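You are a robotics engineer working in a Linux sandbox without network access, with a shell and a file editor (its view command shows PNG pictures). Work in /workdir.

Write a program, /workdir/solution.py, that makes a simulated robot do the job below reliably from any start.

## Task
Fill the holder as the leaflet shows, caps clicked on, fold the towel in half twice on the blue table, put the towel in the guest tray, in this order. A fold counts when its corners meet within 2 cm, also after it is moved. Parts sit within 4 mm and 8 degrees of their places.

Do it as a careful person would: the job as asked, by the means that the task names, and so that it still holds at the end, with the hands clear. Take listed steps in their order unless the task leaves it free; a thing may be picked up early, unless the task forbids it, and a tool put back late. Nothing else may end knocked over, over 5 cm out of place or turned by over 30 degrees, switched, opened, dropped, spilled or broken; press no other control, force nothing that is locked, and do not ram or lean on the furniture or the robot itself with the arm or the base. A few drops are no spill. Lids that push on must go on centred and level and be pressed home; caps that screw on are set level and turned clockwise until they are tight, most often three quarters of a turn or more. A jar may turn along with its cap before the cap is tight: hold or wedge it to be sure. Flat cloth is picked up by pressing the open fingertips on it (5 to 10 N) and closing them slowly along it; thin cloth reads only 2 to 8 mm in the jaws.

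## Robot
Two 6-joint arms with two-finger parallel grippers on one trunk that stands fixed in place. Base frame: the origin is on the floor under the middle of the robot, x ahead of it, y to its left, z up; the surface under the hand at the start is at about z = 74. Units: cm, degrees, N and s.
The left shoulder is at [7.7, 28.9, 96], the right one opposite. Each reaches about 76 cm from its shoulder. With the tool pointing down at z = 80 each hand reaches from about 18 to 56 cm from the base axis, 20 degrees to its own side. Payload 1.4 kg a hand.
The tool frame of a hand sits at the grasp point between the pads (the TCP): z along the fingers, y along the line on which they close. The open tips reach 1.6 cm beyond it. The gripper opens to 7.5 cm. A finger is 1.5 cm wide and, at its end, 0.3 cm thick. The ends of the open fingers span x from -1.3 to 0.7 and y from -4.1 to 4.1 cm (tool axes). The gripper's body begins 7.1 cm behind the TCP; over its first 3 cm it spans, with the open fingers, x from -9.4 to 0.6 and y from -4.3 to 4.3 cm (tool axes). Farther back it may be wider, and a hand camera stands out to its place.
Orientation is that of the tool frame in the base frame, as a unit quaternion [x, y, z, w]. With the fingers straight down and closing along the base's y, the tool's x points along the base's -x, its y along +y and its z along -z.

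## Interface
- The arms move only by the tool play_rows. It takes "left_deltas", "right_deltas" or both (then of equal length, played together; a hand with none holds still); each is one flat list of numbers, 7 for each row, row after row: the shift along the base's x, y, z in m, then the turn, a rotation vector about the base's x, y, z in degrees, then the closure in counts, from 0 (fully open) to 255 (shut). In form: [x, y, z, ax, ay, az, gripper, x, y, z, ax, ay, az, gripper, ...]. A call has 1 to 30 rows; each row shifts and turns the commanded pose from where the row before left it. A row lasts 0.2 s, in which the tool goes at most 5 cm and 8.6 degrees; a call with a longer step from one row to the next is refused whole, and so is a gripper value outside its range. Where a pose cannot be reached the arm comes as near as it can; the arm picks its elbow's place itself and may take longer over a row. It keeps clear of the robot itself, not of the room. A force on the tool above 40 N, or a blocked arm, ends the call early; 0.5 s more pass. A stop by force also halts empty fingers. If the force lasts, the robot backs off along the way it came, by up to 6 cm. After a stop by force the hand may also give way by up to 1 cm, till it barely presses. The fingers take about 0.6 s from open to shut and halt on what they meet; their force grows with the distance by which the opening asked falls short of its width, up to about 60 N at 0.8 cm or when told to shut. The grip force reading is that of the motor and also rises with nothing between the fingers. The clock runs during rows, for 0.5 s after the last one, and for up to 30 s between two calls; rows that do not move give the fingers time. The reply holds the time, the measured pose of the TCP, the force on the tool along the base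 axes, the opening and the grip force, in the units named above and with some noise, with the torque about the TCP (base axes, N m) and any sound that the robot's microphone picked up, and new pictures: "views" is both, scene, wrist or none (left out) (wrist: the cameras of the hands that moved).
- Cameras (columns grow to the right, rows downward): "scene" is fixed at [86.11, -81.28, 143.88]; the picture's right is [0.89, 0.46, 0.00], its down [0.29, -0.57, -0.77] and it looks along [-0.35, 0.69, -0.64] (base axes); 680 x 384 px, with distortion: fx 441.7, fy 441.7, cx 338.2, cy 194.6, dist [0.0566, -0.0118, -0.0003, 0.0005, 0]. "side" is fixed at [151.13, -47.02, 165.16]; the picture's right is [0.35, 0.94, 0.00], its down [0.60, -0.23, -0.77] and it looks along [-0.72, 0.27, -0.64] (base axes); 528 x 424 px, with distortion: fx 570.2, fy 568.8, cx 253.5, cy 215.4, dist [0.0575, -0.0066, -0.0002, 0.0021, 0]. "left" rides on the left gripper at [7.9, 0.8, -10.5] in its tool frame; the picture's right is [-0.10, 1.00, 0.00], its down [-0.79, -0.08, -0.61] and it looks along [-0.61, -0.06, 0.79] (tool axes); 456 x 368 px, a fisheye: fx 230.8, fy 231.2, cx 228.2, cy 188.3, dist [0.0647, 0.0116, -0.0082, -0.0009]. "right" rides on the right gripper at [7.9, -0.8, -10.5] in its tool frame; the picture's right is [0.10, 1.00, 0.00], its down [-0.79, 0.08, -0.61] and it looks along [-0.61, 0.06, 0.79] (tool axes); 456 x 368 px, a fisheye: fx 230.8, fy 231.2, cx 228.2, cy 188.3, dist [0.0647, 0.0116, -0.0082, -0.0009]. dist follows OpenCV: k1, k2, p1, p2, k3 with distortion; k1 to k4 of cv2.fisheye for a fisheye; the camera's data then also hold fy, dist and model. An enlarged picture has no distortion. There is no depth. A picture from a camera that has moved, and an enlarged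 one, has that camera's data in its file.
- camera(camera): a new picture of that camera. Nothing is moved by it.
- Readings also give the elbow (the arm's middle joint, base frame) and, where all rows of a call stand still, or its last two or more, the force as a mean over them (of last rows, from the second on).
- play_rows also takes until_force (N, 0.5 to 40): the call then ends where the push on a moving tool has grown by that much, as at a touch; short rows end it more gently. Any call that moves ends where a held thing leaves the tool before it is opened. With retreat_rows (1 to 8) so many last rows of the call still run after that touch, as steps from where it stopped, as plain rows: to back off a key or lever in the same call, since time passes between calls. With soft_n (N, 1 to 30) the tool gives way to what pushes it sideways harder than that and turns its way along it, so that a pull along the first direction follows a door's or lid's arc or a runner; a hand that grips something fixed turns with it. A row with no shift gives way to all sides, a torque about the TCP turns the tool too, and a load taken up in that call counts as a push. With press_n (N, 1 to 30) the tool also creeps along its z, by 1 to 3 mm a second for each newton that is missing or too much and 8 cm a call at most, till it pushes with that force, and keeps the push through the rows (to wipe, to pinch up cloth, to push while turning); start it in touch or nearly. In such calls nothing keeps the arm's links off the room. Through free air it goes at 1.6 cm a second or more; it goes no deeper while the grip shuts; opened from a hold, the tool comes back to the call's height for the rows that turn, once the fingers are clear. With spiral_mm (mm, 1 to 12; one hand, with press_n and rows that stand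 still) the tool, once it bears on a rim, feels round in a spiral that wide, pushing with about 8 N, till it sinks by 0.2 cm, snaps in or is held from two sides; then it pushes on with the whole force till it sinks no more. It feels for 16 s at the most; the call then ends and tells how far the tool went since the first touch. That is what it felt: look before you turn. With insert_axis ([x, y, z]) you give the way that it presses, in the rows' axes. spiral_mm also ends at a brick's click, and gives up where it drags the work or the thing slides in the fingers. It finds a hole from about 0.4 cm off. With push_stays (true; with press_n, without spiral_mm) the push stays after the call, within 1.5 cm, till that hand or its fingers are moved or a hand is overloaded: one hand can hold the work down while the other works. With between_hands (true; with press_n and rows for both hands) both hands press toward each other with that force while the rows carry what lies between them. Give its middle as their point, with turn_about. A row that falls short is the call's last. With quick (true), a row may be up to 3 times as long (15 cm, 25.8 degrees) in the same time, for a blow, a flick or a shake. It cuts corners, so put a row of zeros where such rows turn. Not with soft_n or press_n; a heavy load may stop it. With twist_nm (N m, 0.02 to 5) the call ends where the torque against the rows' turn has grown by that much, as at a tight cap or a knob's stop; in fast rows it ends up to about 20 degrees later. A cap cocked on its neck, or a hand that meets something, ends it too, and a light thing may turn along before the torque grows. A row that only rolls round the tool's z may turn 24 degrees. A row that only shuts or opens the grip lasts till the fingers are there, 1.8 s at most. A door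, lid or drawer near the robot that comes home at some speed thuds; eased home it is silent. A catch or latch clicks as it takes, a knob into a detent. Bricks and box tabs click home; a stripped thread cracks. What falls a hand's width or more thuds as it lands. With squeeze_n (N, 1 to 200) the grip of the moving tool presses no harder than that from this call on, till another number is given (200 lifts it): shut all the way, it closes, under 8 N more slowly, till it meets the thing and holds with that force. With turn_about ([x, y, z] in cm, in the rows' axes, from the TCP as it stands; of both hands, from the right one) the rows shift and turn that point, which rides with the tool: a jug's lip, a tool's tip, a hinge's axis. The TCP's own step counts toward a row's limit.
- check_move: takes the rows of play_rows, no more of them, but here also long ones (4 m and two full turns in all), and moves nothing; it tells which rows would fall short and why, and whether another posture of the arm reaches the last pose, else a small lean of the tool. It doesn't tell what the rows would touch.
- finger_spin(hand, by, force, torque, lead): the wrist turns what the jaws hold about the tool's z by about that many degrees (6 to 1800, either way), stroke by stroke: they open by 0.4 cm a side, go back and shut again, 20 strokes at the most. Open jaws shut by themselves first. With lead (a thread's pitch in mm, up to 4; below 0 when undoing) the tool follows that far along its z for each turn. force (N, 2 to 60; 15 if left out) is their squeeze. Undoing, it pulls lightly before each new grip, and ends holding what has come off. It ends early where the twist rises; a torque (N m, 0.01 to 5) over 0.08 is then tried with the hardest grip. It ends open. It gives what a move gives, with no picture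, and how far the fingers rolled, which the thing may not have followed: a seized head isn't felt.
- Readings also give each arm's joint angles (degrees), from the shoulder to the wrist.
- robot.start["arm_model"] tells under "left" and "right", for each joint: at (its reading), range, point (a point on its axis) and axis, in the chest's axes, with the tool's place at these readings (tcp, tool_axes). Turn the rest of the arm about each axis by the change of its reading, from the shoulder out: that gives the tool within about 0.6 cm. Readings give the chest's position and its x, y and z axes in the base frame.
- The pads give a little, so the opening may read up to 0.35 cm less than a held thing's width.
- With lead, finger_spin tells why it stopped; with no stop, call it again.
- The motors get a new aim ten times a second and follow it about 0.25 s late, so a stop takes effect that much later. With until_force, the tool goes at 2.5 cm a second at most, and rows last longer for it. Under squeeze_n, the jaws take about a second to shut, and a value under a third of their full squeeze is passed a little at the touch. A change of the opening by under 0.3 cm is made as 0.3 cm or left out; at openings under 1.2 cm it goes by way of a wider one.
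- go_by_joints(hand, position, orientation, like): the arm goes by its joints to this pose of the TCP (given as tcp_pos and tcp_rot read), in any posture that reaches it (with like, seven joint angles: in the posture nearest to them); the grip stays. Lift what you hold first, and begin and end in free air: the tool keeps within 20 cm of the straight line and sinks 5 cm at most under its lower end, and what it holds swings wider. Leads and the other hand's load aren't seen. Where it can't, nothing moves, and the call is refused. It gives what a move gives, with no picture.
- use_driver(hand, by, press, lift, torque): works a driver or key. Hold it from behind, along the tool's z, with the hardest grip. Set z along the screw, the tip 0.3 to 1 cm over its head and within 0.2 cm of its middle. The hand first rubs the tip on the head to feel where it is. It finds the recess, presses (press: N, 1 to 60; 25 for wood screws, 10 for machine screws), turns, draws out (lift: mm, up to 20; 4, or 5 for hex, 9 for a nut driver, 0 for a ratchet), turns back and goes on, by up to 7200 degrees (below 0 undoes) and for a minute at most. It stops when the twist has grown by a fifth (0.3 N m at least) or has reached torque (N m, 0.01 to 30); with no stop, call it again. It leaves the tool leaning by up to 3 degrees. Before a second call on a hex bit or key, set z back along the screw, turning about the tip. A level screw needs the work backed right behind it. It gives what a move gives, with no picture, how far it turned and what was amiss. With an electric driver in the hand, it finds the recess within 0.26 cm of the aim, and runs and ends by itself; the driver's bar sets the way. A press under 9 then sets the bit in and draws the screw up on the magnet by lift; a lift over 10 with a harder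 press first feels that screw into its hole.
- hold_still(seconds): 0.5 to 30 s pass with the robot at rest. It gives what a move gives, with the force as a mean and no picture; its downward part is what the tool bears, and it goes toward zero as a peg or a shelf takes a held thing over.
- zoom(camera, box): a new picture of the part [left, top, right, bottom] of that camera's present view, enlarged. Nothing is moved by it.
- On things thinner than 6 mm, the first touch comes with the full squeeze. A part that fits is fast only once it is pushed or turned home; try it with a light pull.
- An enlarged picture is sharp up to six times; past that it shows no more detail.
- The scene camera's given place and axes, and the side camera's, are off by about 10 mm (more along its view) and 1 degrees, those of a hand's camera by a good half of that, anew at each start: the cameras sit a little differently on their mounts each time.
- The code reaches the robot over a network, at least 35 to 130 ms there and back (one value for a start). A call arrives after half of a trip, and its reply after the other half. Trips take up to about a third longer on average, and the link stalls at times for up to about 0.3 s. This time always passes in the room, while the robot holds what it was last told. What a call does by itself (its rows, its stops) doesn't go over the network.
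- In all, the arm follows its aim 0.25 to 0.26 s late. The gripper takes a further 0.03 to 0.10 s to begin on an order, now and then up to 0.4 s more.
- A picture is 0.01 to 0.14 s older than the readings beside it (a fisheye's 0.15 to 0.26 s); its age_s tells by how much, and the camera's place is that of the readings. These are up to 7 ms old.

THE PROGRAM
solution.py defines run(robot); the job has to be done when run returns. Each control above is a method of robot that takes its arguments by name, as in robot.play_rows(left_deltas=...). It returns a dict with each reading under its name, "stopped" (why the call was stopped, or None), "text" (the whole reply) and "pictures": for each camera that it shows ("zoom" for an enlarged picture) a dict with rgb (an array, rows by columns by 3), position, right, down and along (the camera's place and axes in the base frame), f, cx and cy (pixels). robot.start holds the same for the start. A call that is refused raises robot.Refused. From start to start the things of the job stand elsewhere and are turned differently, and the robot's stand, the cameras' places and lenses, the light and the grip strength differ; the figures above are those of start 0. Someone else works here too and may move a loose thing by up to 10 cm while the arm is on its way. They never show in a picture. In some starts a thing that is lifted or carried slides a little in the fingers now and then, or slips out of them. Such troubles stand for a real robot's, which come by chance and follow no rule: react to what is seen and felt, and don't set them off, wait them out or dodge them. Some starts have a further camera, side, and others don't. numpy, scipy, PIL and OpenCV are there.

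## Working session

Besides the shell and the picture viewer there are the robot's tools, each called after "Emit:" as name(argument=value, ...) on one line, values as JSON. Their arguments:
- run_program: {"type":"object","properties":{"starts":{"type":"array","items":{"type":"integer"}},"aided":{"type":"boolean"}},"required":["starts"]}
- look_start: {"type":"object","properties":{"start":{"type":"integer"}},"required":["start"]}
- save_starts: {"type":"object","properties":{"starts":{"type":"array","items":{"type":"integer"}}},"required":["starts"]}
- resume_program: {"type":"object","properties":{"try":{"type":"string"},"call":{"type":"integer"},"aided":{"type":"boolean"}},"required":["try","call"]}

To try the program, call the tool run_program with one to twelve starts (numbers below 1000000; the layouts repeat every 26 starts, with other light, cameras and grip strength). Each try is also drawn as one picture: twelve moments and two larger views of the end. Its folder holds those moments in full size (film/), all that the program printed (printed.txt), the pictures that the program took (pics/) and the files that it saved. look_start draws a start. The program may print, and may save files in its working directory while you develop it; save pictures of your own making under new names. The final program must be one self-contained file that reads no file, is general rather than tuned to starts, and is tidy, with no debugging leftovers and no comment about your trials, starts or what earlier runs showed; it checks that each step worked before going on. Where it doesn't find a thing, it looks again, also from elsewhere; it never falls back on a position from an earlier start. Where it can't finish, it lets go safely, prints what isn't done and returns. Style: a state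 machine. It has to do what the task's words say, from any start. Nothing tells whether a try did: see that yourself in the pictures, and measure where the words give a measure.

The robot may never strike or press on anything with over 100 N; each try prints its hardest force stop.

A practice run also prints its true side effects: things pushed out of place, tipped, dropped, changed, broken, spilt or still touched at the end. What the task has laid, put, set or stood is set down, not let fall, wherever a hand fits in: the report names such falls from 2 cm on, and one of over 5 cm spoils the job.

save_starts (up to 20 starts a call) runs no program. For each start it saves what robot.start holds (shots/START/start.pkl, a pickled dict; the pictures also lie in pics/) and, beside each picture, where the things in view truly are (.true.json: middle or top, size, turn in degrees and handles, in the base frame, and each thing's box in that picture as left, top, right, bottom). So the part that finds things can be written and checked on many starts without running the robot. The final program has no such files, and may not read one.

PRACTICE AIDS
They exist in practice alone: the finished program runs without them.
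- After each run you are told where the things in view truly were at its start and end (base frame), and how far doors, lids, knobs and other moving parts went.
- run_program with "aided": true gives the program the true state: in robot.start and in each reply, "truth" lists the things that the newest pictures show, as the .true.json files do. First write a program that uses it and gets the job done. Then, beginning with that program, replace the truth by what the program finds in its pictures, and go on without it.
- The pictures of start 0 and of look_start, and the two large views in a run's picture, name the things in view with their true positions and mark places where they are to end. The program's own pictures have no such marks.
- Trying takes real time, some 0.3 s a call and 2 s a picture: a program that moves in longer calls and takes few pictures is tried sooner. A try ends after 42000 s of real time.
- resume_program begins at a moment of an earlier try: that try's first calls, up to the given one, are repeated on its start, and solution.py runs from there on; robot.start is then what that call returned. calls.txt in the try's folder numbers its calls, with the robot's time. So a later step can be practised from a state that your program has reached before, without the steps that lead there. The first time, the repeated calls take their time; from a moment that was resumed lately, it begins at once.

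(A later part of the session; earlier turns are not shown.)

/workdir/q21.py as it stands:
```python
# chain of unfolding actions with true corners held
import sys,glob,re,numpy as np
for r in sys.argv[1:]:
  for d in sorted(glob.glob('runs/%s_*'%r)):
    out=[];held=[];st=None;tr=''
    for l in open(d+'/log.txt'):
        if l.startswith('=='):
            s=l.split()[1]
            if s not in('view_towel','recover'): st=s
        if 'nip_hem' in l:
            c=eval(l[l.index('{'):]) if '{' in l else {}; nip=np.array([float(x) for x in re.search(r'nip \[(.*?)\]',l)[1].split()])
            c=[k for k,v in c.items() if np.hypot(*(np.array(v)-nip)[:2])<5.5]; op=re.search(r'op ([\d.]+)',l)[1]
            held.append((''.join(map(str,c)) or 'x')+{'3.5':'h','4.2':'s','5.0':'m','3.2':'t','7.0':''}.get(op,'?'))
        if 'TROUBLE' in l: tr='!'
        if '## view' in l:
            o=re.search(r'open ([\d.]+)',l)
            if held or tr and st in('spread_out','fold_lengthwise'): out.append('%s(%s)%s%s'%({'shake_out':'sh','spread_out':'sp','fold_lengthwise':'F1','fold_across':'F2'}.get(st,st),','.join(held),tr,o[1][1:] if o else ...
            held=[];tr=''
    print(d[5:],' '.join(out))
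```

Emit:
run_program(starts=[217,218,219,220,221,222,223,227,232,238,241,242], aided=true)

```text
start 217: the program ran to its end; ended at 1167 s after 666 calls; force stops 0; side effects: none; picture: runs/080_start217/film.png
truly, at the start (base frame, cm): mini shampoo bottle middle [52.2, 16.8, 77.6], turned 161.0 degrees; mini hair oil bottle middle [68.2, 28.1, 77.6], turned -171.0 degrees; mini body wash bottle middle [55.9, 23.9, 77.6], turned -159.0 degrees; mini lotion bottle middle [36.8, 41.5, 77.6], turned -45.0 degrees; talc shaker middle [66.4, 39.8, 77.3], turned 69.0 degrees; bottle cap middle [40.2, 27.5, 74.8], turned 140.0 degrees; bottle cap middle [46.7, 25.1, 74.8], turned 162.0 degrees; bottle cap middle [35.1, 32.9, 74.8], turned -22.0 degrees; bottle cap middle [50.5, 37.2, 74.8], turned -179.0 degrees; towel middle [44.9, -0.2, 76.2], its own corners [[40.5, 7.6, 74.3], [42.4, -5.3, 74.3], [42.3, -8.3, 78.3], [47.4, 12.1, 74.4]], 23% lying open; blue table top [64.0, 3.0, 74.0], turned -90.0 degrees; tray top [49.3, -31.6, 74.5], turned -67.0 degrees; guest tray middle [49.3, -31.6, 75.4], turned -67.0 degrees; bottle holder middle [62.5, 3.0, 75.2], turned -90.0 degrees
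truly, at the end (base frame, cm): mini shampoo bottle middle [62.4, 14.2, 78.4], turned 151.0 degrees; mini hair oil bottle middle [62.1, 8.6, 78.4], turned 170.0 degrees; mini body wash bottle middle [61.8, 3.0, 78.4], turned -163.0 degrees; mini lotion bottle middle [61.5, -2.6, 78.4], turned -114.0 degrees; talc shaker middle [61.1, -8.2, 78.1], turned 72.0 degrees; bottle cap middle [61.8, 3.0, 81.9], turned 119.0 degrees; bottle cap middle [61.5, -2.6, 81.9], turned 139.0 degrees; bottle cap middle [62.1, 8.6, 81.9], turned -47.0 degrees; bottle cap middle [62.4, 14.2, 81.9], turned 155.0 degrees; towel middle [47.7, -31.9, 75.7], its own corners [[37.2, -29.8, 76.6], [37.0, -30.0, 74.8], [36.1, -30.7, 75.4], [36.0, -30.7, 76.0]], 26% lying open; blue table top [64.0, 3.0, 74.0], turned -90.0 degrees; tray top [49.3, -31.6, 74.5], turned -67.0 degrees; guest tray middle [49.3, -31.6, 75.4], turned -67.0 degrees
Setback in pick: the talc is not as it was seen before.
Setback in pick: the left arm stopped: stopped in row 6 (left hand): the held thing left the tool; the commanded pose is now the measured one.
Setback in put: the talc does not go into its place.
Setback in put: the talc does not go into its place.
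Setback in pick: the cap is not as it was seen before.
Done: the holder is filled and the folded towel lies in the tray.

start 218: the program ran to its end; ended at 1122 s after 607 calls; force stops 1, the hardest at 40 N; side effects: none; picture: runs/080_start218/film.png
truly, at the start (base frame, cm): mini shampoo bottle middle [45.1, 30.0, 77.6], turned 141.0 degrees; mini hair oil bottle middle [50.8, 25.2, 77.6], turned -102.0 degrees; mini body wash bottle middle [31.4, 12.1, 77.6], turned -39.0 degrees; mini lotion bottle middle [30.9, 5.8, 77.6], turned 87.0 degrees; talc shaker middle [38.8, 17.5, 77.3], turned 5.0 degrees; bottle cap middle [46.8, 38.3, 74.8], turned 135.0 degrees; bottle cap middle [45.4, 21.2, 74.8], turned 160.0 degrees; bottle cap middle [54.0, 31.1, 74.8], turned 13.0 degrees; bottle cap middle [26.1, 20.1, 74.8], turned 174.0 degrees; towel middle [45.5, -6.1, 76.2], its own corners [[44.8, 3.5, 74.3], [41.6, -10.0, 74.3], [39.7, -9.8, 77.0], [52.7, 3.6, 74.3]], 22% lying open; blue table top [59.0, -2.0, 74.0], turned -90.0 degrees; tray top [50.7, -39.1, 74.5], turned -67.0 degrees; bottle holder middle [57.5, -2.0, 75.2], turned -90.0 degrees
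truly, at the end (base frame, cm): mini shampoo bottle middle [57.5, 9.3, 78.4], turned 89.0 degrees; mini hair oil bottle middle [57.4, 3.7, 78.4], turned -109.0 degrees; mini body wash bottle middle [57.4, -1.9, 78.4], turned -20.0 degrees; mini lotion bottle middle [57.5, -7.7, 78.4], turned 32.0 degrees; talc shaker middle [57.6, -13.3, 78.1], turned -47.0 degrees; bottle cap middle [57.5, 9.3, 81.9], turned 102.0 degrees; bottle cap middle [57.4, -1.9, 81.9], turned 141.0 degrees; bottle cap middle [57.4, 3.7, 81.9], turned -16.0 degrees; bottle cap middle [57.5, -7.7, 81.9], turned 130.0 degrees; towel middle [49.4, -40.0, 75.8], its own corners [[39.2, -35.5, 75.3], [38.6, -37.3, 75.9], [40.0, -36.3, 76.6], [38.5, -36.4, 74.8]], 26% lying open; blue table top [59.0, -2.0, 74.0], turned -90.0 degrees; tray top [50.7, -39.1, 74.5], turned -67.0 degrees; guest tray middle [50.7, -39.1, 75.4], turned -67.0 degrees
Done: the holder is filled and the folded towel lies in the tray.

start 219: the program ran to its end; ended at 1457 s after 753 calls; force stops 0; side effects: none; picture: runs/080_start219/film.png
truly, at the start (base frame, cm): mini shampoo bottle middle [47.9, 29.6, 77.6], turned 35.0 degrees; mini hair oil bottle middle [30.9, 48.5, 77.6], turned -173.0 degrees; mini body wash bottle middle [33.0, 16.1, 77.6], turned -88.0 degrees; mini lotion bottle middle [41.9, 19.9, 77.6], turned -124.0 degrees; talc shaker middle [26.8, 23.8, 77.3], turned 107.0 degrees; bottle cap middle [20.0, 22.1, 74.8], turned 82.0 degrees; bottle cap middle [34.2, 7.4, 74.8], turned 52.0 degrees; bottle cap middle [36.5, 33.7, 74.8], turned -138.0 degrees; bottle cap middle [22.1, 8.8, 74.8], turned -66.0 degrees; towel middle [50.9, -0.7, 76.3], its own corners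 [[44.9, 6.8, 74.3], [49.6, -5.6, 74.3], [50.2, -9.4, 78.6], [51.9, 12.0, 74.5]], 24% lying open; blue table top [60.8, 15.6, 74.0], turned -45.0 degrees; tray top [74.5, -20.1, 74.5], turned -36.0 degrees; bottle holder middle [59.8, 14.5, 75.2], turned -45.0 degrees
truly, at the end (base frame, cm): mini shampoo bottle middle [51.8, 22.4, 78.4], turned -4.0 degrees; mini hair oil bottle middle [55.7, 18.4, 78.4], turned 137.0 degrees; mini body wash bottle middle [59.6, 14.5, 78.4], turned -76.0 degrees; mini lotion bottle middle [63.5, 10.6, 78.4], turned -127.0 degrees; talc shaker middle [67.7, 6.4, 78.1], turned 163.0 degrees; bottle cap middle [51.8, 22.4, 81.9], turned 163.0 degrees; bottle cap middle [63.5, 10.6, 81.9], turned 72.0 degrees; bottle cap middle [59.6, 14.5, 81.9], turned -161.0 degrees; bottle cap middle [55.7, 18.4, 81.9], turned 81.0 degrees; towel middle [50.2, -0.7, 75.1], its own corners [[52.8, -9.1, 74.5], [50.7, 1.6, 74.4], [32.4, 7.7, 74.6], [48.3, 12.0, 74.3]], 49% lying open; blue table top [60.8, 15.6, 74.0], turned -45.0 degrees; tray top [74.5, -20.1, 74.5], turned -36.0 degrees; bottle holder middle [59.7, 14.5, 75.2], turned -45.0 degrees; guest tray middle [74.5, -20.1, 75.4], turned -36.0 degrees
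Setback in shake_out: the fingers have missed the towel.
RuntimeError: time cap

start 220: the program ran to its end; ended at 1444 s after 791 calls; force stops 0; side effects: none; picture: runs/080_start220/film.png
truly, at the start (base frame, cm): mini shampoo bottle middle [34.0, 12.3, 77.6], turned -83.0 degrees; mini hair oil bottle middle [62.5, 10.0, 77.6], turned -25.0 degrees; mini body wash bottle middle [35.3, 3.7, 77.6], turned -104.0 degrees; mini lotion bottle middle [36.0, 24.3, 77.6], turned 137.0 degrees; talc shaker middle [65.3, 26.3, 77.3], turned -29.0 degrees; bottle cap middle [44.5, 16.1, 74.8], turned -129.0 degrees; bottle cap middle [39.1, 11.9, 74.8], turned -66.0 degrees; bottle cap middle [45.8, 22.8, 74.8], turned -29.0 degrees; bottle cap middle [51.4, 7.2, 74.8], turned 155.0 degrees; towel middle [40.3, -18.8, 76.5], its own corners [[37.4, -9.5, 74.3], [36.5, -22.6, 74.3], [43.6, -33.6, 77.6], [44.5, -9.0, 74.3]], 25% lying open; blue table top [59.0, -12.0, 74.0], turned -90.0 degrees; tray top [55.1, -38.5, 74.5], turned -92.0 degrees; bottle holder middle [57.5, -12.0, 75.2], turned -90.0 degrees; guest tray middle [55.1, -38.5, 75.4], turned -92.0 degrees
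truly, at the end (base frame, cm): mini shampoo bottle middle [57.4, -0.7, 78.4], turned -82.0 degrees; mini hair oil bottle middle [57.4, -6.5, 78.4], turned -57.0 degrees; mini body wash bottle middle [57.4, -12.0, 78.4], turned -89.0 degrees; mini lotion bottle middle [57.4, -17.6, 78.4], turned 88.0 degrees; talc shaker middle [57.6, -23.1, 78.1], turned -52.0 degrees; bottle cap middle [57.4, -6.5, 81.9], turned -179.0 degrees; bottle cap middle [57.4, -17.6, 81.9], turned -104.0 degrees; bottle cap middle [57.4, -0.7, 81.9], turned -50.0 degrees; bottle cap middle [57.4, -12.0, 81.9], turned 135.0 degrees; towel middle [54.9, 27.2, 74.8], its own corners [[42.5, 41.3, 75.2], [56.3, 5.3, 74.6], [59.1, 11.8, 74.3], [48.5, 48.3, 74.3]], 52% lying open; blue table top [59.0, -12.0, 74.0], turned -90.0 degrees; tray top [54.9, -38.5, 74.5], turned -92.0 degrees; guest tray middle [54.9, -38.5, 75.4], turned -92.0 degrees
RuntimeError: time cap

start 221: the program ran to its end; ended at 1456 s after 810 calls; force stops 0; side effects: none; picture: runs/080_start221/film.png
truly, at the start (base frame, cm): mini shampoo bottle middle [29.2, 10.0, 77.6], turned -143.0 degrees; mini hair oil bottle middle [67.8, 36.6, 77.6], turned -171.0 degrees; mini body wash bottle middle [41.6, 23.2, 77.6], turned 97.0 degrees; mini lotion bottle middle [28.3, 2.5, 77.6], turned 175.0 degrees; talc shaker middle [69.7, 23.1, 77.3], turned 28.0 degrees; bottle cap middle [45.6, 40.3, 74.8], turned -46.0 degrees; bottle cap middle [51.0, 15.9, 74.8], turned -170.0 degrees; bottle cap middle [41.7, 15.8, 74.8], turned 22.0 degrees; bottle cap middle [59.0, 36.2, 74.8], turned -175.0 degrees; towel middle [43.6, -4.3, 76.4], its own corners [[44.4, 5.5, 74.3], [39.3, -7.0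, 74.3], [37.1, -9.8, 78.2], [52.0, 4.8, 74.5]], 23% lying open; blue table top [59.0, -2.0, 74.0], turned -90.0 degrees; tray top [45.0, -40.8, 74.5], turned -78.0 degrees; bottle holder middle [57.5, -2.0, 75.2], turned -90.0 degrees; guest tray middle [45.0, -40.8, 75.4], turned -78.0 degrees
truly, at the end (base frame, cm): mini shampoo bottle middle [57.7, 9.2, 78.4], turned -125.0 degrees; mini hair oil bottle middle [57.6, 3.7, 78.4], turned 157.0 degrees; mini body wash bottle middle [57.6, -2.0, 78.4], turned 76.0 degrees; mini lotion bottle middle [57.6, -7.6, 78.4], turned 120.0 degrees; talc shaker middle [57.7, -13.1, 78.1], turned -46.0 degrees; bottle cap middle [57.7, 9.2, 81.9], turned -82.0 degrees; bottle cap middle [57.6, -2.0, 81.9], turned 176.0 degrees; bottle cap middle [57.6, -7.6, 81.9], turned -7.0 degrees; bottle cap middle [57.6, 3.7, 81.9], turned 152.0 degrees; towel middle [44.2, -40.9, 75.7], its own corners [[33.9, -37.5, 74.8], [34.1, -38.0, 77.3], [32.8, -38.9, 76.4], [33.0, -38.2, 75.1]], 26% lying open; blue table top [59.0, -2.0, 74.0], turned -90.0 degrees; tray top [45.0, -40.8, 74.5], turned -78.0 degrees; guest tray middle [45.0, -40.8, 75.4], turned -78.0 degrees
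Setback in put: the talc does not go into its place.
Setback in put: the talc does not go into its place.
Done: the holder is filled and the folded towel lies in the tray.

start 222: the program ran to its end; ended at 1488 s after 853 calls; force stops 4, the hardest at 56 N; side effects: none; picture: runs/080_start222/film.png
truly, at the start (base frame, cm): mini shampoo bottle middle [27.7, 39.6, 77.6], turned -158.0 degrees; mini hair oil bottle middle [48.3, 37.6, 77.6], turned -18.0 degrees; mini body wash bottle middle [41.7, 7.4, 77.6], turned -41.0 degrees; mini lotion bottle middle [32.0, 12.6, 77.6], turned -174.0 degrees; talc shaker middle [25.2, 16.3, 77.3], turned -10.0 degrees; bottle cap middle [46.6, 18.0, 74.8], turned 155.0 degrees; bottle cap middle [34.0, 34.0, 74.8], turned 42.0 degrees; bottle cap middle [55.6, 29.2, 74.8], turned -54.0 degrees; bottle cap middle [44.5, 12.4, 74.8], turned 121.0 degrees; towel middle [55.9, -8.3, 76.6], its own corners [[47.1, -3.5, 74.3], [54.9, -13.5, 74.3], [64.2, -21.2, 75.6], [52.9, 2.6, 74.3]], 24% lying open; blue table top [64.3, 12.0, 74.0], turned -45.0 degrees; tray top [74.2, -25.5, 74.5], turned -43.0 degrees; bottle holder middle [63.3, 11.0, 75.2], turned -45.0 degrees
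truly, at the end (base frame, cm): mini shampoo bottle middle [55.3, 18.9, 78.4], turned 122.0 degrees; mini hair oil bottle middle [59.4, 14.9, 78.4], turned -43.0 degrees; mini body wash bottle middle [63.4, 10.9, 78.4], turned -26.0 degrees; mini lotion bottle middle [67.4, 6.9, 78.4], turned -166.0 degrees; talc shaker middle [71.3, 3.0, 78.1], turned 63.0 degrees; bottle cap middle [55.3, 18.9, 81.9], turned 143.0 degrees; bottle cap middle [63.4, 10.9, 81.9], turned 0.0 degrees; bottle cap middle [67.4, 6.9, 81.9], turned -74.0 degrees; bottle cap middle [59.4, 14.9, 81.9], turned 130.0 degrees; towel middle [73.6, -25.5, 75.7], its own corners [[63.7, -26.5, 74.8], [62.3, -29.2, 76.5], [62.0, -29.7, 74.8], [65.7, -28.7, 75.3]], 27% lying open; blue table top [64.3, 12.0, 74.0], turned -45.0 degrees; tray top [74.2, -25.5, 74.5], turned -43.0 degrees
Done: the holder is filled and the folded towel lies in the tray.

start 223: the program ran to its end; ended at 1246 s after 680 calls; force stops 0; side effects: none; picture: runs/080_start223/film.png
truly, at the start (base frame, cm): mini shampoo bottle middle [31.3, 43.8, 77.6], turned -105.0 degrees; mini hair oil bottle middle [42.3, 14.3, 77.6], turned 137.0 degrees; mini body wash bottle middle [40.9, 28.9, 77.6], turned -115.0 degrees; mini lotion bottle middle [41.5, 38.5, 77.6], turned 151.0 degrees; talc shaker middle [27.2, 3.1, 77.3], turned -128.0 degrees; bottle cap middle [22.5, 15.8, 74.8], turned -12.0 degrees; bottle cap middle [24.1, 36.1, 74.8], turned 29.0 degrees; bottle cap middle [28.5, 22.2, 74.8], turned 178.0 degrees; bottle cap middle [37.4, 18.2, 74.8], turned -105.0 degrees; towel middle [50.1, -5.7, 76.2], its own corners [[42.2, -0.4, 74.3], [50.7, -11.1, 74.3], [51.4, -14.2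, 77.0], [46.1, 6.0, 74.4]], 23% lying open; blue table top [57.3, 12.0, 74.0], turned -45.0 degrees; tray top [72.4, -21.5, 74.5], turned -36.0 degrees; bottle holder middle [56.2, 11.0, 75.2], turned -45.0 degrees; leaflet middle [73.4, 21.3, 87.3], turned -52.0 degrees
truly, at the end (base frame, cm): mini shampoo bottle middle [48.2, 19.0, 78.4], turned -163.0 degrees; mini hair oil bottle middle [52.3, 15.0, 78.4], turned 97.0 degrees; mini body wash bottle middle [56.1, 10.9, 78.4], turned -133.0 degrees; mini lotion bottle middle [60.1, 7.0, 78.4], turned 115.0 degrees; talc shaker middle [64.2, 2.9, 78.1], turned -86.0 degrees; bottle cap middle [48.2, 19.0, 81.9], turned 15.0 degrees; bottle cap middle [52.3, 15.0, 81.9], turned -82.0 degrees; bottle cap middle [56.1, 10.9, 81.9], turned -154.0 degrees; bottle cap middle [60.1, 7.0, 81.9], turned -106.0 degrees; towel middle [71.9, -21.1, 75.9], its own corners [[62.2, -27.4, 74.8], [63.1, -27.2, 77.3], [63.8, -28.5, 75.8], [62.8, -27.9, 75.4]], 27% lying open; blue table top [57.3, 12.0, 74.0], turned -45.0 degrees; tray top [72.4, -21.5, 74.5], turned -36.0 degrees
Done: the holder is filled and the folded towel lies in the tray.

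start 227: the program ran to its end; ended at 1125 s after 649 calls; force stops 0; side effects: none; picture: runs/080_start227/film.png
truly, at the start (base frame, cm): mini shampoo bottle middle [38.2, 21.0, 77.6], turned 176.0 degrees; mini hair oil bottle middle [31.6, 27.9, 77.6], turned 53.0 degrees; mini body wash bottle middle [38.9, 13.9, 77.6], turned 165.0 degrees; mini lotion bottle middle [45.4, 1.2, 77.6], turned 135.0 degrees; talc shaker middle [25.4, 0.7, 77.3], turned -65.0 degrees; bottle cap middle [44.8, 38.9, 74.8], turned -68.0 degrees; bottle cap middle [53.7, 31.5, 74.8], turned -56.0 degrees; bottle cap middle [39.9, 4.5, 74.8], turned -173.0 degrees; bottle cap middle [48.1, 17.1, 74.8], turned 27.0 degrees; towel middle [36.4, -15.7, 76.4], its own corners [[36.6, -6.3, 74.3], [31.8, -19.5, 74.3], [31.2, -15.8, 79.2], [45.1, -7.5, 74.3]], 21% lying open; blue table top [54.0, -7.0, 74.0], turned -90.0 degrees; tray top [39.1, -34.6, 74.5], turned -94.0 degrees; bottle holder middle [52.5, -7.0, 75.2], turned -90.0 degrees; guest tray middle [39.1, -34.6, 75.4], turned -94.0 degrees; leaflet middle [73.7, -8.8, 87.3], turned -94.0 degrees
truly, at the end (base frame, cm): mini shampoo bottle middle [52.5, 4.4, 78.4], turned 133.0 degrees; mini hair oil bottle middle [52.4, -1.3, 78.4], turned 38.0 degrees; mini body wash bottle middle [52.5, -7.0, 78.4], turned -178.0 degrees; mini lotion bottle middle [52.4, -12.5, 78.4], turned 176.0 degrees; talc shaker middle [52.6, -18.3, 78.1], turned -109.0 degrees; bottle cap middle [52.5, -7.0, 81.9], turned -118.0 degrees; bottle cap middle [52.4, -1.3, 81.9], turned -92.0 degrees; bottle cap middle [52.4, -12.5, 81.9], turned 162.0 degrees; bottle cap middle [52.5, 4.4, 81.9], turned -2.0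 degrees; towel middle [37.4, -34.1, 75.8], its own corners [[29.8, -27.2, 77.3], [28.2, -28.2, 74.8], [28.4, -27.3, 75.9], [28.2, -27.7, 76.6]], 26% lying open; blue table top [54.0, -7.0, 74.0], turned -90.0 degrees; tray top [39.1, -34.6, 74.5], turned -94.0 degrees; guest tray middle [39.1, -34.6, 75.4], turned -94.0 degrees
Setback in pick: the cap is not as it was seen before.
Done: the holder is filled and the folded towel lies in the tray.

start 232: the program ran to its end; ended at 1153 s after 659 calls; force stops 1, the hardest at 40 N; side effects: none; picture: runs/080_start232/film.png
truly, at the start (base frame, cm): mini shampoo bottle middle [36.0, 27.1, 77.6], turned -161.0 degrees; mini hair oil bottle middle [55.2, 32.0, 77.6], turned 50.0 degrees; mini body wash bottle middle [47.2, 35.9, 77.6], turned -162.0 degrees; mini lotion bottle middle [24.9, 16.7, 77.6], turned 35.0 degrees; talc shaker middle [39.8, 17.7, 77.3], turned 35.0 degrees; bottle cap middle [28.6, 31.1, 74.8], turned 89.0 degrees; bottle cap middle [39.4, 36.9, 74.8], turned 35.0 degrees; bottle cap middle [33.8, 20.6, 74.8], turned -89.0 degrees; towel middle [34.3, 1.1, 76.4], its own corners [[33.6, 10.9, 74.3], [30.6, -2.7, 74.3], [28.6, -3.2, 76.9], [39.6, 12.1, 74.8]], 23% lying open; blue table top [49.0, -2.0, 74.0], turned -90.0 degrees; tray top [35.8, -34.6, 74.5], turned -117.0 degrees; bottle holder middle [47.5, -2.0, 75.2], turned -90.0 degrees; guest tray middle [35.8, -34.6, 75.4], turned -117.0 degrees; leaflet middle [70.6, -12.7, 87.3], turned -86.0 degrees
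truly, at the end (base frame, cm): mini shampoo bottle middle [47.5, 9.3, 78.4], turned 99.0 degrees; mini hair oil bottle middle [47.5, 3.7, 78.4], turned -15.0 degrees; mini body wash bottle middle [47.5, -1.9, 78.4], turned 121.0 degrees; mini lotion bottle middle [47.4, -7.6, 78.4], turned 31.0 degrees; talc shaker middle [47.5, -13.3, 78.1], turned 2.0 degrees; bottle cap middle [47.5, 9.3, 81.9], turned 105.0 degrees; bottle cap middle [47.5, 3.7, 81.9], turned -9.0 degrees; bottle cap middle [47.4, -7.6, 81.9], turned 85.0 degrees; bottle cap middle [47.5, -1.9, 81.9], turned -108.0 degrees; towel middle [33.9, 41.1, 75.1], its own corners [[37.1, 19.0, 74.3], [41.9, 47.3, 74.3], [25.4, 63.5, 74.3], [33.6, 34.4, 74.3]], 44% lying open; blue table top [49.0, -2.0, 74.0], turned -90.0 degrees; tray top [35.8, -34.6, 74.5], turned -117.0 degrees; guest tray middle [35.8, -34.6, 75.4], turned -117.0 degrees; bottle holder middle [47.5, -2.0, 75.2], turned -90.0 degrees
Setback in pick: the right arm stopped: stopped in row 6 (right hand): the held thing left the tool; the commanded pose is now the measured one.
Setback in put: the lotion does not go into its place.
Setback in put: the lotion does not go into its place.
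Setback in put: the left arm stopped: stopped in row 8 (left hand): the held thing left the tool; the commanded pose is now the measured one.
Setback in spread_out: the right arm cannot reach that pose.
RuntimeError: time cap

start 238: the program ran to its end; ended at 1313 s after 761 calls; force stops 0; side effects: none; picture: runs/080_start238/film.png
truly, at the start (base frame, cm): mini shampoo bottle middle [34.3, 53.0, 77.6], turned -91.0 degrees; mini hair oil bottle middle [24.2, 27.5, 77.6], turned 127.0 degrees; mini body wash bottle middle [24.8, 61.6, 77.6], turned 143.0 degrees; mini lotion bottle middle [17.9, 60.2, 77.6], turned -6.0 degrees; talc shaker middle [36.6, 66.9, 77.3], turned 11.0 degrees; bottle cap middle [5.5, 45.2, 74.8], turned -90.0 degrees; bottle cap middle [24.7, 36.7, 74.8], turned 48.0 degrees; bottle cap middle [31.8, 47.9, 74.8], turned -61.0 degrees; bottle cap middle [23.6, 46.9, 74.8], turned -168.0 degrees; towel middle [40.3, 22.2, 76.1], its own corners [[35.9, 29.8, 74.3], [38.6, 17.0, 74.3], [37.1, 15.2, 76.9], [43.8, 34.2, 74.3]], 24% lying open; blue table top [50.2, 40.3, 74.0], turned -45.0 degrees; tray top [65.7, 8.3, 74.5], turned -51.0 degrees; guest tray middle [65.7, 8.3, 75.4], turned -51.0 degrees
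truly, at the end (base frame, cm): mini shampoo bottle middle [41.3, 47.0, 78.4], turned -59.0 degrees; mini hair oil bottle middle [45.2, 43.1, 78.4], turned -148.0 degrees; mini body wash bottle middle [49.0, 39.2, 78.4], turned 52.0 degrees; mini lotion bottle middle [53.1, 35.4, 78.4], turned -67.0 degrees; talc shaker middle [57.0, 31.2, 78.1], turned -37.0 degrees; bottle cap middle [41.3, 47.0, 81.9], turned -64.0 degrees; bottle cap middle [45.2, 43.1, 81.9], turned 17.0 degrees; bottle cap middle [49.0, 39.2, 81.9], turned -98.0 degrees; bottle cap middle [53.1, 35.4, 81.9], turned -159.0 degrees; towel middle [64.3, 7.7, 75.7], its own corners [[53.0, 5.5, 75.1], [52.8, 5.7, 75.6], [53.9, 6.2, 76.9], [53.5, 6.7, 74.8]], 26% lying open; tray top [65.7, 8.3, 74.5], turned -51.0 degrees; bottle holder middle [49.1, 39.2, 75.2], turned -45.0 degrees
Setback in shake_out: the hands stopped: stopped in row 3 (left hand): the held thing left the tool; the commanded pose is now the measured one.
Done: the holder is filled and the folded towel lies in the tray.

start 241: the program ran to its end; ended at 1270 s after 741 calls; force stops 2, the hardest at 40 N; side effects: none; picture: runs/080_start241/film.png
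truly, at the start (base frame, cm): mini shampoo bottle middle [40.4, 33.3, 77.6], turned 161.0 degrees; mini hair oil bottle middle [38.5, 55.8, 77.6], turned 54.0 degrees; mini body wash bottle middle [30.6, 24.4, 77.6], turned 17.0 degrees; mini lotion bottle middle [43.6, 42.8, 77.6], turned -162.0 degrees; talc shaker middle [31.8, 41.4, 77.3], turned -5.0 degrees; bottle cap middle [35.8, 22.4, 74.8], turned -46.0 degrees; bottle cap middle [21.2, 40.0, 74.8], turned -19.0 degrees; bottle cap middle [43.9, 27.1, 74.8], turned 70.0 degrees; bottle cap middle [25.4, 28.1, 74.8], turned -24.0 degrees; towel middle [52.0, 6.1, 76.2], its own corners [[44.9, 13.0, 74.3], [50.3, 0.8, 74.3], [52.0, -3.6, 76.5], [50.2, 18.1, 74.3]], 24% lying open; blue table top [64.3, 26.2, 74.0], turned -45.0 degrees; tray top [75.7, -10.7, 74.5], turned -36.0 degrees; bottle holder middle [63.3, 25.1, 75.2], turned -45.0 degrees; leaflet middle [69.5, 44.5, 87.3], turned -45.0 degrees
truly, at the end (base frame, cm): mini shampoo bottle middle [55.3, 33.0, 78.4], turned 144.0 degrees; mini hair oil bottle middle [59.1, 29.1, 78.4], turned -1.0 degrees; mini body wash bottle middle [63.2, 25.2, 78.4], turned 58.0 degrees; mini lotion bottle middle [67.1, 21.2, 78.4], turned 171.0 degrees; talc shaker middle [71.4, 17.1, 78.1], turned -71.0 degrees; bottle cap middle [63.2, 25.2, 81.9], turned -36.0 degrees; bottle cap middle [55.3, 33.0, 81.9], turned 59.0 degrees; bottle cap middle [67.1, 21.2, 81.9], turned 66.0 degrees; bottle cap middle [59.1, 29.1, 81.9], turned 42.0 degrees; towel middle [73.2, -10.5, 75.8], its own corners [[63.5, -15.2, 76.4], [64.0, -15.5, 74.8], [63.3, -16.6, 75.2], [62.9, -16.3, 76.0]], 26% lying open; blue table top [64.3, 26.2, 74.0], turned -45.0 degrees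; tray top [75.7, -10.7, 74.5], turned -36.0 degrees
Setback in pick: the left arm stopped: stopped in row 6 (left hand): the held thing left the tool; the commanded pose is now the measured one.
Setback in shake_out: the hands stopped: stopped in row 6 (left hand): the held thing left the tool; the commanded pose is now the measured one.
Done: the holder is filled and the folded towel lies in the tray.

start 242: the program ran to its end; ended at 1479 s after 786 calls; force stops 1, the hardest at 40 N; side effects: none; picture: runs/080_start242/film.png
truly, at the start (base frame, cm): mini shampoo bottle middle [69.6, 21.6, 77.6], turned -65.0 degrees; mini hair oil bottle middle [47.2, 11.9, 77.6], turned -151.0 degrees; mini body wash bottle middle [44.0, 19.3, 77.6], turned 171.0 degrees; mini lotion bottle middle [50.2, 25.9, 77.6], turned -160.0 degrees; talc shaker middle [56.3, 20.4, 77.3], turned 166.0 degrees; bottle cap middle [64.5, 2.7, 74.8], turned 32.0 degrees; bottle cap middle [60.3, 9.2, 74.8], turned -127.0 degrees; bottle cap middle [55.0, 0.1, 74.8], turned 70.0 degrees; bottle cap middle [70.8, 1.9, 74.8], turned 51.0 degrees; towel middle [35.0, -3.3, 76.1], its own corners [[41.0, 4.4, 74.3], [29.8, -2.9, 74.3], [21.8, -8.8, 74.6], [47.0, 1.3, 74.3]], 26% lying open; blue table top [54.4, -14.8, 74.0], turned -135.0 degrees; tray top [23.7, -28.7, 74.5], turned -148.0 degrees; guest tray middle [23.7, -28.7, 75.4], turned -148.0 degrees; bottle holder middle [53.4, -13.8, 75.2], turned -135.0 degrees
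truly, at the end (base frame, cm): mini shampoo bottle middle [61.3, -5.7, 78.4], turned -106.0 degrees; mini hair oil bottle middle [57.4, -10.0, 78.4], turned -163.0 degrees; mini body wash bottle middle [53.4, -13.7, 78.4], turned 128.0 degrees; mini lotion bottle middle [49.4, -17.8, 78.4], turned 173.0 degrees; talc shaker middle [45.6, -21.8, 78.1], turned 140.0 degrees; bottle cap middle [57.4, -10.0, 81.9], turned 20.0 degrees; bottle cap middle [53.4, -13.7, 81.9], turned -148.0 degrees; bottle cap middle [49.4, -17.8, 81.9], turned 54.0 degrees; bottle cap middle [61.3, -5.7, 81.9], turned 42.0 degrees; towel middle [24.2, -29.3, 75.9], its own corners [[23.2, -40.4, 74.8], [23.5, -40.3, 75.4], [22.2, -39.4, 77.1], [25.0, -38.4, 74.9]], 25% lying open; blue table top [54.4, -14.8, 74.0], turned -135.0 degrees; tray top [23.7, -28.7, 74.5], turned -148.0 degrees; guest tray middle [23.7, -28.7, 75.4], turned -148.0 degrees
Done: the holder is filled and the folded towel lies in the tray.
```

```bash
cd /workdir; grep FINISH runs/080_*/log.txt | cut -c1-220; python q21.py 080; python st.py 080 | awk '!s[$0]++'
```

```text
runs/080_start217/log.txt:  ## FINISH real 2514 refolds 0 unfoldings 8 [[37.2, -29.8, 76.6], [37.0, -30.0, 74.8], [36.1, -30.7, 75.4], [36.0, -30.7, 76.0]] open 0.26 d03,12 1.5 1.1 01,23 0.3 0.1 02,13 1.4 1.2
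runs/080_start218/log.txt:  ## FINISH real 1307 refolds 0 unfoldings 3 [[41.4, -36.8, 74.8], [39.7, -37.3, 77.3], [38.9, -37.9, 75.7], [38.6, -37.5, 74.8]] open 0.26 d03,12 2.9 1.0 01,23 1.8 0.5 02,13 2.7 1.1
runs/080_start218/log.txt:  ## FINISH real 2402 refolds 0 unfoldings 5 [[39.2, -35.5, 75.3], [38.6, -37.3, 75.9], [40.0, -36.3, 76.6], [38.5, -36.4, 74.8]] open 0.26 d03,12 1.1 1.7 01,23 1.9 1.5 02,13 1.1 0.9
runs/080_start219/log.txt:  ## FINISH real 1190 refolds 0 unfoldings 3 [[64.4, -28.3, 75.5], [64.0, -27.9, 74.9], [64.1, -26.6, 74.8], [64.6, -28.0, 76.7]] open 0.26 d03,12 0.4 1.3 01,23 0.6 1.5 02,13 1.7 0.6
runs/080_start220/log.txt:  ## FINISH real 1426 refolds 0 unfoldings 4 [[44.9, -34.8, 75.1], [44.9, -33.8, 75.8], [45.1, -34.3, 76.7], [45.9, -34.3, 74.8]] open 0.26 d03,12 1.1 0.5 01,23 1.0 0.8 02,13 0.5 1.1
runs/080_start220/log.txt:  ## FINISH real 2348 refolds 0 unfoldings 5 [[42.3, -35.9, 75.0], [42.3, -36.8, 74.8], [44.4, -35.3, 75.1], [41.1, -35.4, 77.3]] open 0.25 d03,12 1.3 2.6 01,23 0.9 3.3 02,13 2.2 1.8
runs/080_start221/log.txt:  ## FINISH real 1892 refolds 0 unfoldings 5 [[34.5, -37.3, 76.5], [34.0, -37.5, 74.8], [33.8, -37.2, 75.3], [32.9, -38.0, 75.6]] open 0.26 d03,12 1.7 0.4 01,23 0.5 1.2 02,13 0.7 1.2
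runs/080_start221/log.txt:  ## FINISH real 3112 refolds 0 unfoldings 7 [[33.9, -37.5, 74.8], [34.1, -38.0, 77.3], [32.8, -38.9, 76.4], [33.0, -38.2, 75.1]] open 0.26 d03,12 1.1 1.6 01,23 0.5 0.7 02,13 1.8 1.1
runs/080_start222/log.txt:  ## FINISH real 1195 refolds 0 unfoldings 3 [[61.9, -31.3, 75.3], [62.0, -31.5, 76.6], [62.5, -30.4, 76.8], [62.1, -31.3, 74.8]] open 0.26 d03,12 0.2 1.2 01,23 0.2 1.0 02,13 1.1 0.2
runs/080_start222/log.txt:  ## FINISH real 2288 refolds 0 unfoldings 5 [[63.3, -31.6, 76.6], [63.7, -31.7, 74.8], [62.9, -31.3, 75.2], [62.7, -32.2, 76.5]] open 0.26 d03,12 0.8 0.9 01,23 0.4 0.9 02,13 0.5 1.1
runs/080_start222/log.txt:  ## FINISH real 3274 refolds 0 unfoldings 5 [[63.7, -26.5, 74.8], [62.3, -29.2, 76.5], [62.0, -29.7, 74.8], [65.7, -28.7, 75.3]] open 0.27 d03,12 3.0 0.6 01,23 3.0 3.8 02,13 3.6 3.4
runs/080_start223/log.txt:  ## FINISH real 1868 refolds 0 unfoldings 6 [[62.0, -25.8, 76.5], [61.8, -26.7, 74.8], [61.5, -26.7, 75.4], [61.7, -27.4, 75.8]] open 0.26 d03,12 1.6 0.3 01,23 0.9 0.7 02,13 1.0 0.7
runs/080_start223/log.txt:  ## FINISH real 2829 refolds 0 unfoldings 4 [[62.2, -27.4, 74.8], [63.1, -27.2, 77.3], [63.8, -28.5, 75.8], [62.8, -27.9, 75.4]] open 0.27 d03,12 0.8 1.5 01,23 0.9 1.2 02,13 1.9 0.8
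runs/080_start227/log.txt:  ## FINISH real 1371 refolds 0 unfoldings 4 [[29.7, -26.8, 75.1], [29.5, -27.2, 75.7], [30.4, -27.2, 76.9], [30.8, -26.8, 74.8]] open 0.27 d03,12 1.1 0.9 01,23 0.4 0.6 02,13 0.8 1.4
runs/080_start227/log.txt:  ## FINISH real 2482 refolds 0 unfoldings 4 [[29.8, -27.2, 77.3], [28.2, -28.2, 74.8], [28.4, -27.3, 75.9], [28.2, -27.7, 76.6]] open 0.26 d03,12 1.7 0.9 01,23 1.9 0.4 02,13 1.4 0.5
runs/080_start238/log.txt:  ## FINISH real 1546 refolds 0 unfoldings 5 [[54.5, 5.7, 75.4], [54.9, 5.5, 74.8], [55.7, 6.7, 74.8], [55.3, 6.2, 76.7]] open 0.26 d03,12 0.9 1.4 01,23 0.4 0.6 02,13 1.6 0.8
runs/080_start238/log.txt:  ## FINISH real 3035 refolds 0 unfoldings 9 [[53.0, 5.5, 75.1], [52.8, 5.7, 75.6], [53.9, 6.2, 76.9], [53.5, 6.7, 74.8]] open 0.26 d03,12 1.3 1.2 01,23 0.3 0.6 02,13 1.1 1.2
runs/080_start241/log.txt:  ## FINISH real 1266 refolds 0 unfoldings 3 [[62.6, -15.9, 74.8], [62.9, -15.5, 77.0], [62.7, -16.8, 76.0], [62.6, -16.8, 75.5]] open 0.26 d03,12 0.9 1.3 01,23 0.5 0.1 02,13 0.9 1.3
runs/080_start241/log.txt:  ## FINISH real 2748 refolds 1 unfoldings 11 [[63.5, -15.2, 76.4], [64.0, -15.5, 74.8], [63.3, -16.6, 75.2], [62.9, -16.3, 76.0]] open 0.26 d03,12 1.3 1.3 01,23 0.6 0.5 02,13 1.4 1.4
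runs/080_start242/log.txt:  ## FINISH real 3265 refolds 1 unfoldings 14 [[23.2, -40.4, 74.8], [23.5, -40.3, 75.4], [22.2, -39.4, 77.1], [25.0, -38.4, 74.9]] open 0.25 d03,12 2.7 1.6 01,23 0.3 3.0 02,13 1.4 2.4
080_start217 sh(0s).55 sp(2m,0s).46 sp(1h,0m).4 sp(2m,0m).31 sh(2t).39 sp(03h,2h).48 sp(0m,1h).68 F1(3h,2h).52 fold stow
080_start218 sh(0s).37 sp(1h,0h).0 F1(2h,3h).51 fold stow sh(xt).34 sh(3t).48 sp(1s,3s).43 sp(2h,3h).0 F1(1h,0h).52 fold stow
080_start219 sh(2m).52 sp(3h,xm).73 F1(0h,12h).51 fold stow sh(xt).29 sh(xs).39 sp(0h,1m).47 sh(3t).5 sp(xh,3m).52 sp(1m,0h).63 F1(12h,3h).52 fold sh(0123t).69 sp(0h,1h).78 F1(3h,2h).51 fold sh(xt).49
080_start220 sh(xm).61 sp(1h,0h).0 sp(2h,3h).0 F1(1h,0h).52 fold stow sh(xt).27 sh(1t).66 sp(3s,1s).57 sp(3s,2h).89 F1(0h,1h).52 fold stow sh(xt).29 sh(xt).39 sp(2m,xm).49 sh(1s).62 sp(xh,xs).52
080_start221 sh(xs).48 sp(0h,1h).37 sh(2t).53 sp(0h,1s).74 F1(3h,2h).52 fold stow sh(xt).29 sh(12t).56 sp(0m,2m).43 sh(3s).49 sp(1s,3m).58 sp(1s,0h).84 F1(2h,3h).51 fold stow
080_start222 sh(0s).52 sp(2m,3h).0 F1(1h,0h).52 fold stow sh(xt).52 sp(0s,xs).36 sp(0h,12h).43 sp(0h,1s).8 F1(3h,2h).52 fold stow sh(0123t).41 sp(12h,03m).37 sp(12h,03h).54 F1(1h,0h).66 F1(2h,3h).52 fold stow
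080_start223 sh(0s).38 sp(xm,0h).53 sh(1t).47 sp(xm,1m).52 sp(0h,1s).76 F1(3h,2h).52 fold stow sh(xt).51 F1(12h,03h).58 sp(1h,03s).57 F1(2h,03h).52 fold stow
080_start227 sh(0s).45 sp(2h,0h).82 sp(2h,3h).0 F1(1h,0h).52 fold stow sh(0123t).47 F1(03h,12h).46 sp(xh,2s).55 F1(3h,2h).51 fold stow
080_start232 sh(2s).52 sp(0s,xm).55 sp()!.55 sp(xh,xh).44 sp(xh,1h).42 sh(2t).47 sp(2m,0s).35 sh(2m).54 sp(2m,0s).38 sh(2t).44
080_start238 sh(xs).5 sp(0s,2h).53 sp(0m,1h).72 F1(3h,2h).75 F1(0h,1h).52 fold stow sh(0123t).72 sp(1m,3s).47 sh(2t)!.48 sh(3s).42 sp(1m,xs).53 sp(2s,3s).32 sp(2h,03h).47 F1(12h,03h).52 fold stow
080_start241 sh(0s).5 sp(12h,0h).86 F1(2h,3h).52 fold stow sh(xt).33 sh(xt).37 sh(xm)!.38 sh(03t).44 sp(1h,0m).0 F1(2h,3h).52 fold sh(0123t).56 sp(3s,1m).52 sp(0h,1m).76 F1(3h,2h).52 fold stow
080_start242 sh(0s).39 sp(0h,2s).46 sp(3h,2s).4 sp(0h,2m).39 sh(0t).39 sp(0s,2m).54 F1(0h,1h).51 fold stow sh(xt).24 sh(12t).53 sp(xm,0s).6 sp(2m,3h).6 F1(1h,0h).77 sp(2h,3h).82 F1(1h,0h).52 fold stow

tart217 607 1: [-0.1  0.1] [-0.4  1. ] len 39.6 2: [-0.  -1.4  0.3] [-0.1 -1.3  1.1] [ 0.1 -1.   1.8] [ 0.1 -2.3  2.4] 3: [0.2 1.2 1.4] [0.2 1.2 2. ] [-0.1 -0.3  2.7] 
tart218 334 1: [-0.5 -0.3] [-0.3  0.6] len 39.7 2: [ 0.  -1.7  0.3] [-0.6 -2.   0.6] [ 0.1 -1.8  1.6] [-0.1 -3.2  2.5] 3: [-0.2  2.7  0.8] [0.3 2.7 2.1] [0.1 1.7 3.8] 
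tart218 549 1: [-0.  -0.3] [-0.1  0.1] len 39.4 2: [ 0.1 -1.3  0.3] [-0.1 -1.6  0.9] [ 0.8 -1.2  2.2] [ 0.4 -2.8  2.5] 3: [-0.6 -1.   1.3] [0.9 0.2 1.9] [ 0.5 -1.4  2.6] 
tart219 321 1: [0.4 0.2] [0.8 0.9] len 39.7 2: [ 0.  -1.5  0.3] [ 0.3 -1.1  0.9] [ 1.  -0.8  1.4] [ 0.8 -2.   2.5] 3: [0.6 1.  0.9] [1.1 1.1 1.5] [1.2 0.8 2.7] 
tart219 606 1: [ 0.  -0.4] [0.3 0.4] len 39.7 2: [-0.1 -1.3  0.3] [-0.  -1.6  0.9] [ 1.6 -1.6  2.2] [-0.1 -3.8  2. ] 
tart219 712 1: [ 0.1 -0.1] [-0.7  0.3] len 39.6 2: [-0.1 -1.6  0.4] [-0.3 -1.9  0.9] [ 0.3 -1.3  1.5] [ 1.  -3.3  2.2] 
tart220 393 1: [0.3 0.1] [-1.2  1.1] len 39.6 2: [-0.1 -1.3  0.3] [ 0.3 -1.1  0.9] [-0.6 -1.8  1.5] [-0.  -2.6  2.3] 3: [0.5 1.  1. ] [-0.5  1.   1.8] [0.2 0.8 2.9] 
tart220 593 1: [0.8 0.4] [-0.2  0.9] len 39.7 2: [-0.  -1.9  0.4] [ 0.8 -1.6  0.8] [ 0.5 -1.6  1.3] [ 0.2 -2.7  2. ] 3: [1.7 1.8 0.8] [1.1 3.  3. ] [1.2 3.1 3.8] 
tart221 501 1: [0.3 0.2] [-0.4  0.7] len 39.7 2: [-0.3 -1.8  0.4] [ 0.  -1.8  1.1] [ 0.3 -1.3  1.6] [ 0.1 -3.   2.1] 3: [-0.3  0.1  1.3] [0.2 1.2 1.6] [-0.1 -0.5  2.5] 
tart221 751 1: [ 0.1 -0.2] [-0.4  0.8] len 39.7 2: [ 0.1 -1.7  0.3] [ 0.  -1.9  0.8] [ 1.1 -1.3  2.1] [ 0.8 -3.2  2.7] 3: [0.4 1.  1. ] [1.  1.5 2.4] [ 0.4 -0.1  3.4] 
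tart222 333 1: [ 0.  -0.2] [-0.7  0.6] len 39.6 2: [-0.2 -2.8  0.3] [-0.  -2.9  0.9] [-0.4 -3.1  2.2] [-0.4 -4.7  2.5] 3: [-0.1  0.2  1.6] [0.1 0.3 3.4] [-0.3 -0.9  3.2] 
tart222 564 1: [-0.3 -0.3] [-0.3  0.3] len 39.4 2: [-0.1 -2.   0.5] [-0.5 -2.3  1. ] [-0.4 -1.9  2.6] [-0.1 -3.8  2.8] 3: [-0.9  0.3  1.2] [-0.3  1.1  3.1] [-0.4  0.2  3. ] 
tart222 793 1: [-0.1 -0.2] [0.  0.6] len 39.7 2: [ 0.1 -3.7  0.3] [-0.  -3.9  0.8] [-0.8 -1.5  1. ] [-1.4 -3.1  2.4] 3: [2.9 0.3 1.3] [0.9 3.4 0.8] [0.9 2.9 2.8] 
tart223 428 1: [-0.1 -0.5] [0.1 0.1] len 39.7 2: [-0.1 -1.6  0.6] [-0.3 -2.   1.5] [-0.1 -1.7  2.1] [-0.4 -3.8  2.2] 3: [-0.2  0.1  1.4] [0.4 0.6 1.8] [-0.1 -0.9  2.5] 
tart223 621 1: [ 0.3 -0.5] [0.9 0.8] len 39.8 2: [-0.1 -1.3  0.3] [ 0.2 -1.9  1.1] [ 1.2 -1.4  1.7] [ 0.2 -3.   3. ] 3: [ 0.8 -0.1  1.4] [ 2.  -0.2  1.9] [ 0.6 -0.8  3.9] 
tart227 377 1: [0.4 0. ] [-0.4  1. ] len 39.5 2: [-0.2 -1.7  0.3] [ 0.1 -1.6  0.8] [ 0.3 -1.6  1.6] [ 0.3 -2.8  2.6] 3: [0.1 1.1 1.1] [0.5 1.1 1.8] [0.5 0.2 3. ] 
tart227 590 1: [ 0.4 -0.5] [0.5 0.6] len 39.8 2: [-0.2 -1.6  0.3] [ 0.  -1.9  1.1] [ 0.6 -1.7  1.7] [-0.  -3.1  2.3] 3: [-0.7 -0.1  2.1] [-0.3  0.   2.7] [-0.8 -1.3  4.3] 
tart238 399 1: [ 0.3 -0.2] [-0.8  1.1] len 39.8 2: [-0.2 -1.5  0.3] [ 0.1 -1.7  0.8] [-0.  -1.6  1.4] [ 0.1 -2.9  2.5] 3: [0.5 1.4 0.8] [-0.   1.5  1.4] [0.1 0.6 2.7] 
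tart238 702 1: [ 0.4 -0. ] [-0.9  1.1] len 39.5 2: [-0.1 -1.7  0.3] [ 0.2 -1.6  0.9] [-0.6 -1.8  1.7] [-0.1 -2.9  2.5] 3: [0.6 1.1 1.1] [0.4 1.2 1.6] [0.6 0.1 3. ] 
tart241 335 1: [0.1 0.1] [-0.2  1. ] len 39.7 2: [-0.1 -1.8  0.3] [-0.1 -1.8  0.9] [-0.1 -1.9  1.5] [-0.4 -3.2  2.5] 3: [0.4 0.9 1.4] [0.5 0.9 2. ] [ 0.2 -0.5  3. ] 
tart241 538 1: [0.4 0.1] [-0.1  0.9] len 39.6 2: [ 0.  -1.6  0.3] [ 0.4 -1.4  1.1] [ 1.4 -1.1  1.8] [ 0.8 -2.4  2.6] 
tart241 682 1: [0.1 0.2] [ 0.7 -1. ] len 38.4 2: [-0.2 -1.9  0.3] [ 0.  -1.7  1.2] [ 0.3 -3.1  2.2] [-0.1 -1.9  2.4] 3: [-0.1  1.3  1.2] [-0.4  0.1  2.5] [-0.6  1.3  2.1] 
tart242 449 1: [ 0.3 -0.4] [1.7 0.5] len 39.7 2: [-0.2 -1.4  0.4] [ 0.1 -1.8  0.9] [-0.2 -1.7  1.5] [ 0.  -3.2  2.3] 3: [0.3 3.2 1.6] [-0.4  3.   2.3] [-0.5  1.3  3.9] 
tart242 723 1: [0.3 0. ] [-0.5  0.4] len 39.5 2: [-0.  -1.5  0.3] [ 0.2 -1.5  1. ] [ 0.2 -1.3  1.7] [ 0.3 -2.8  2.4] 3: [-2.   0.3  1. ] [-1.8  0.6  2.3] [-2.2 -1.   4.3] 
```

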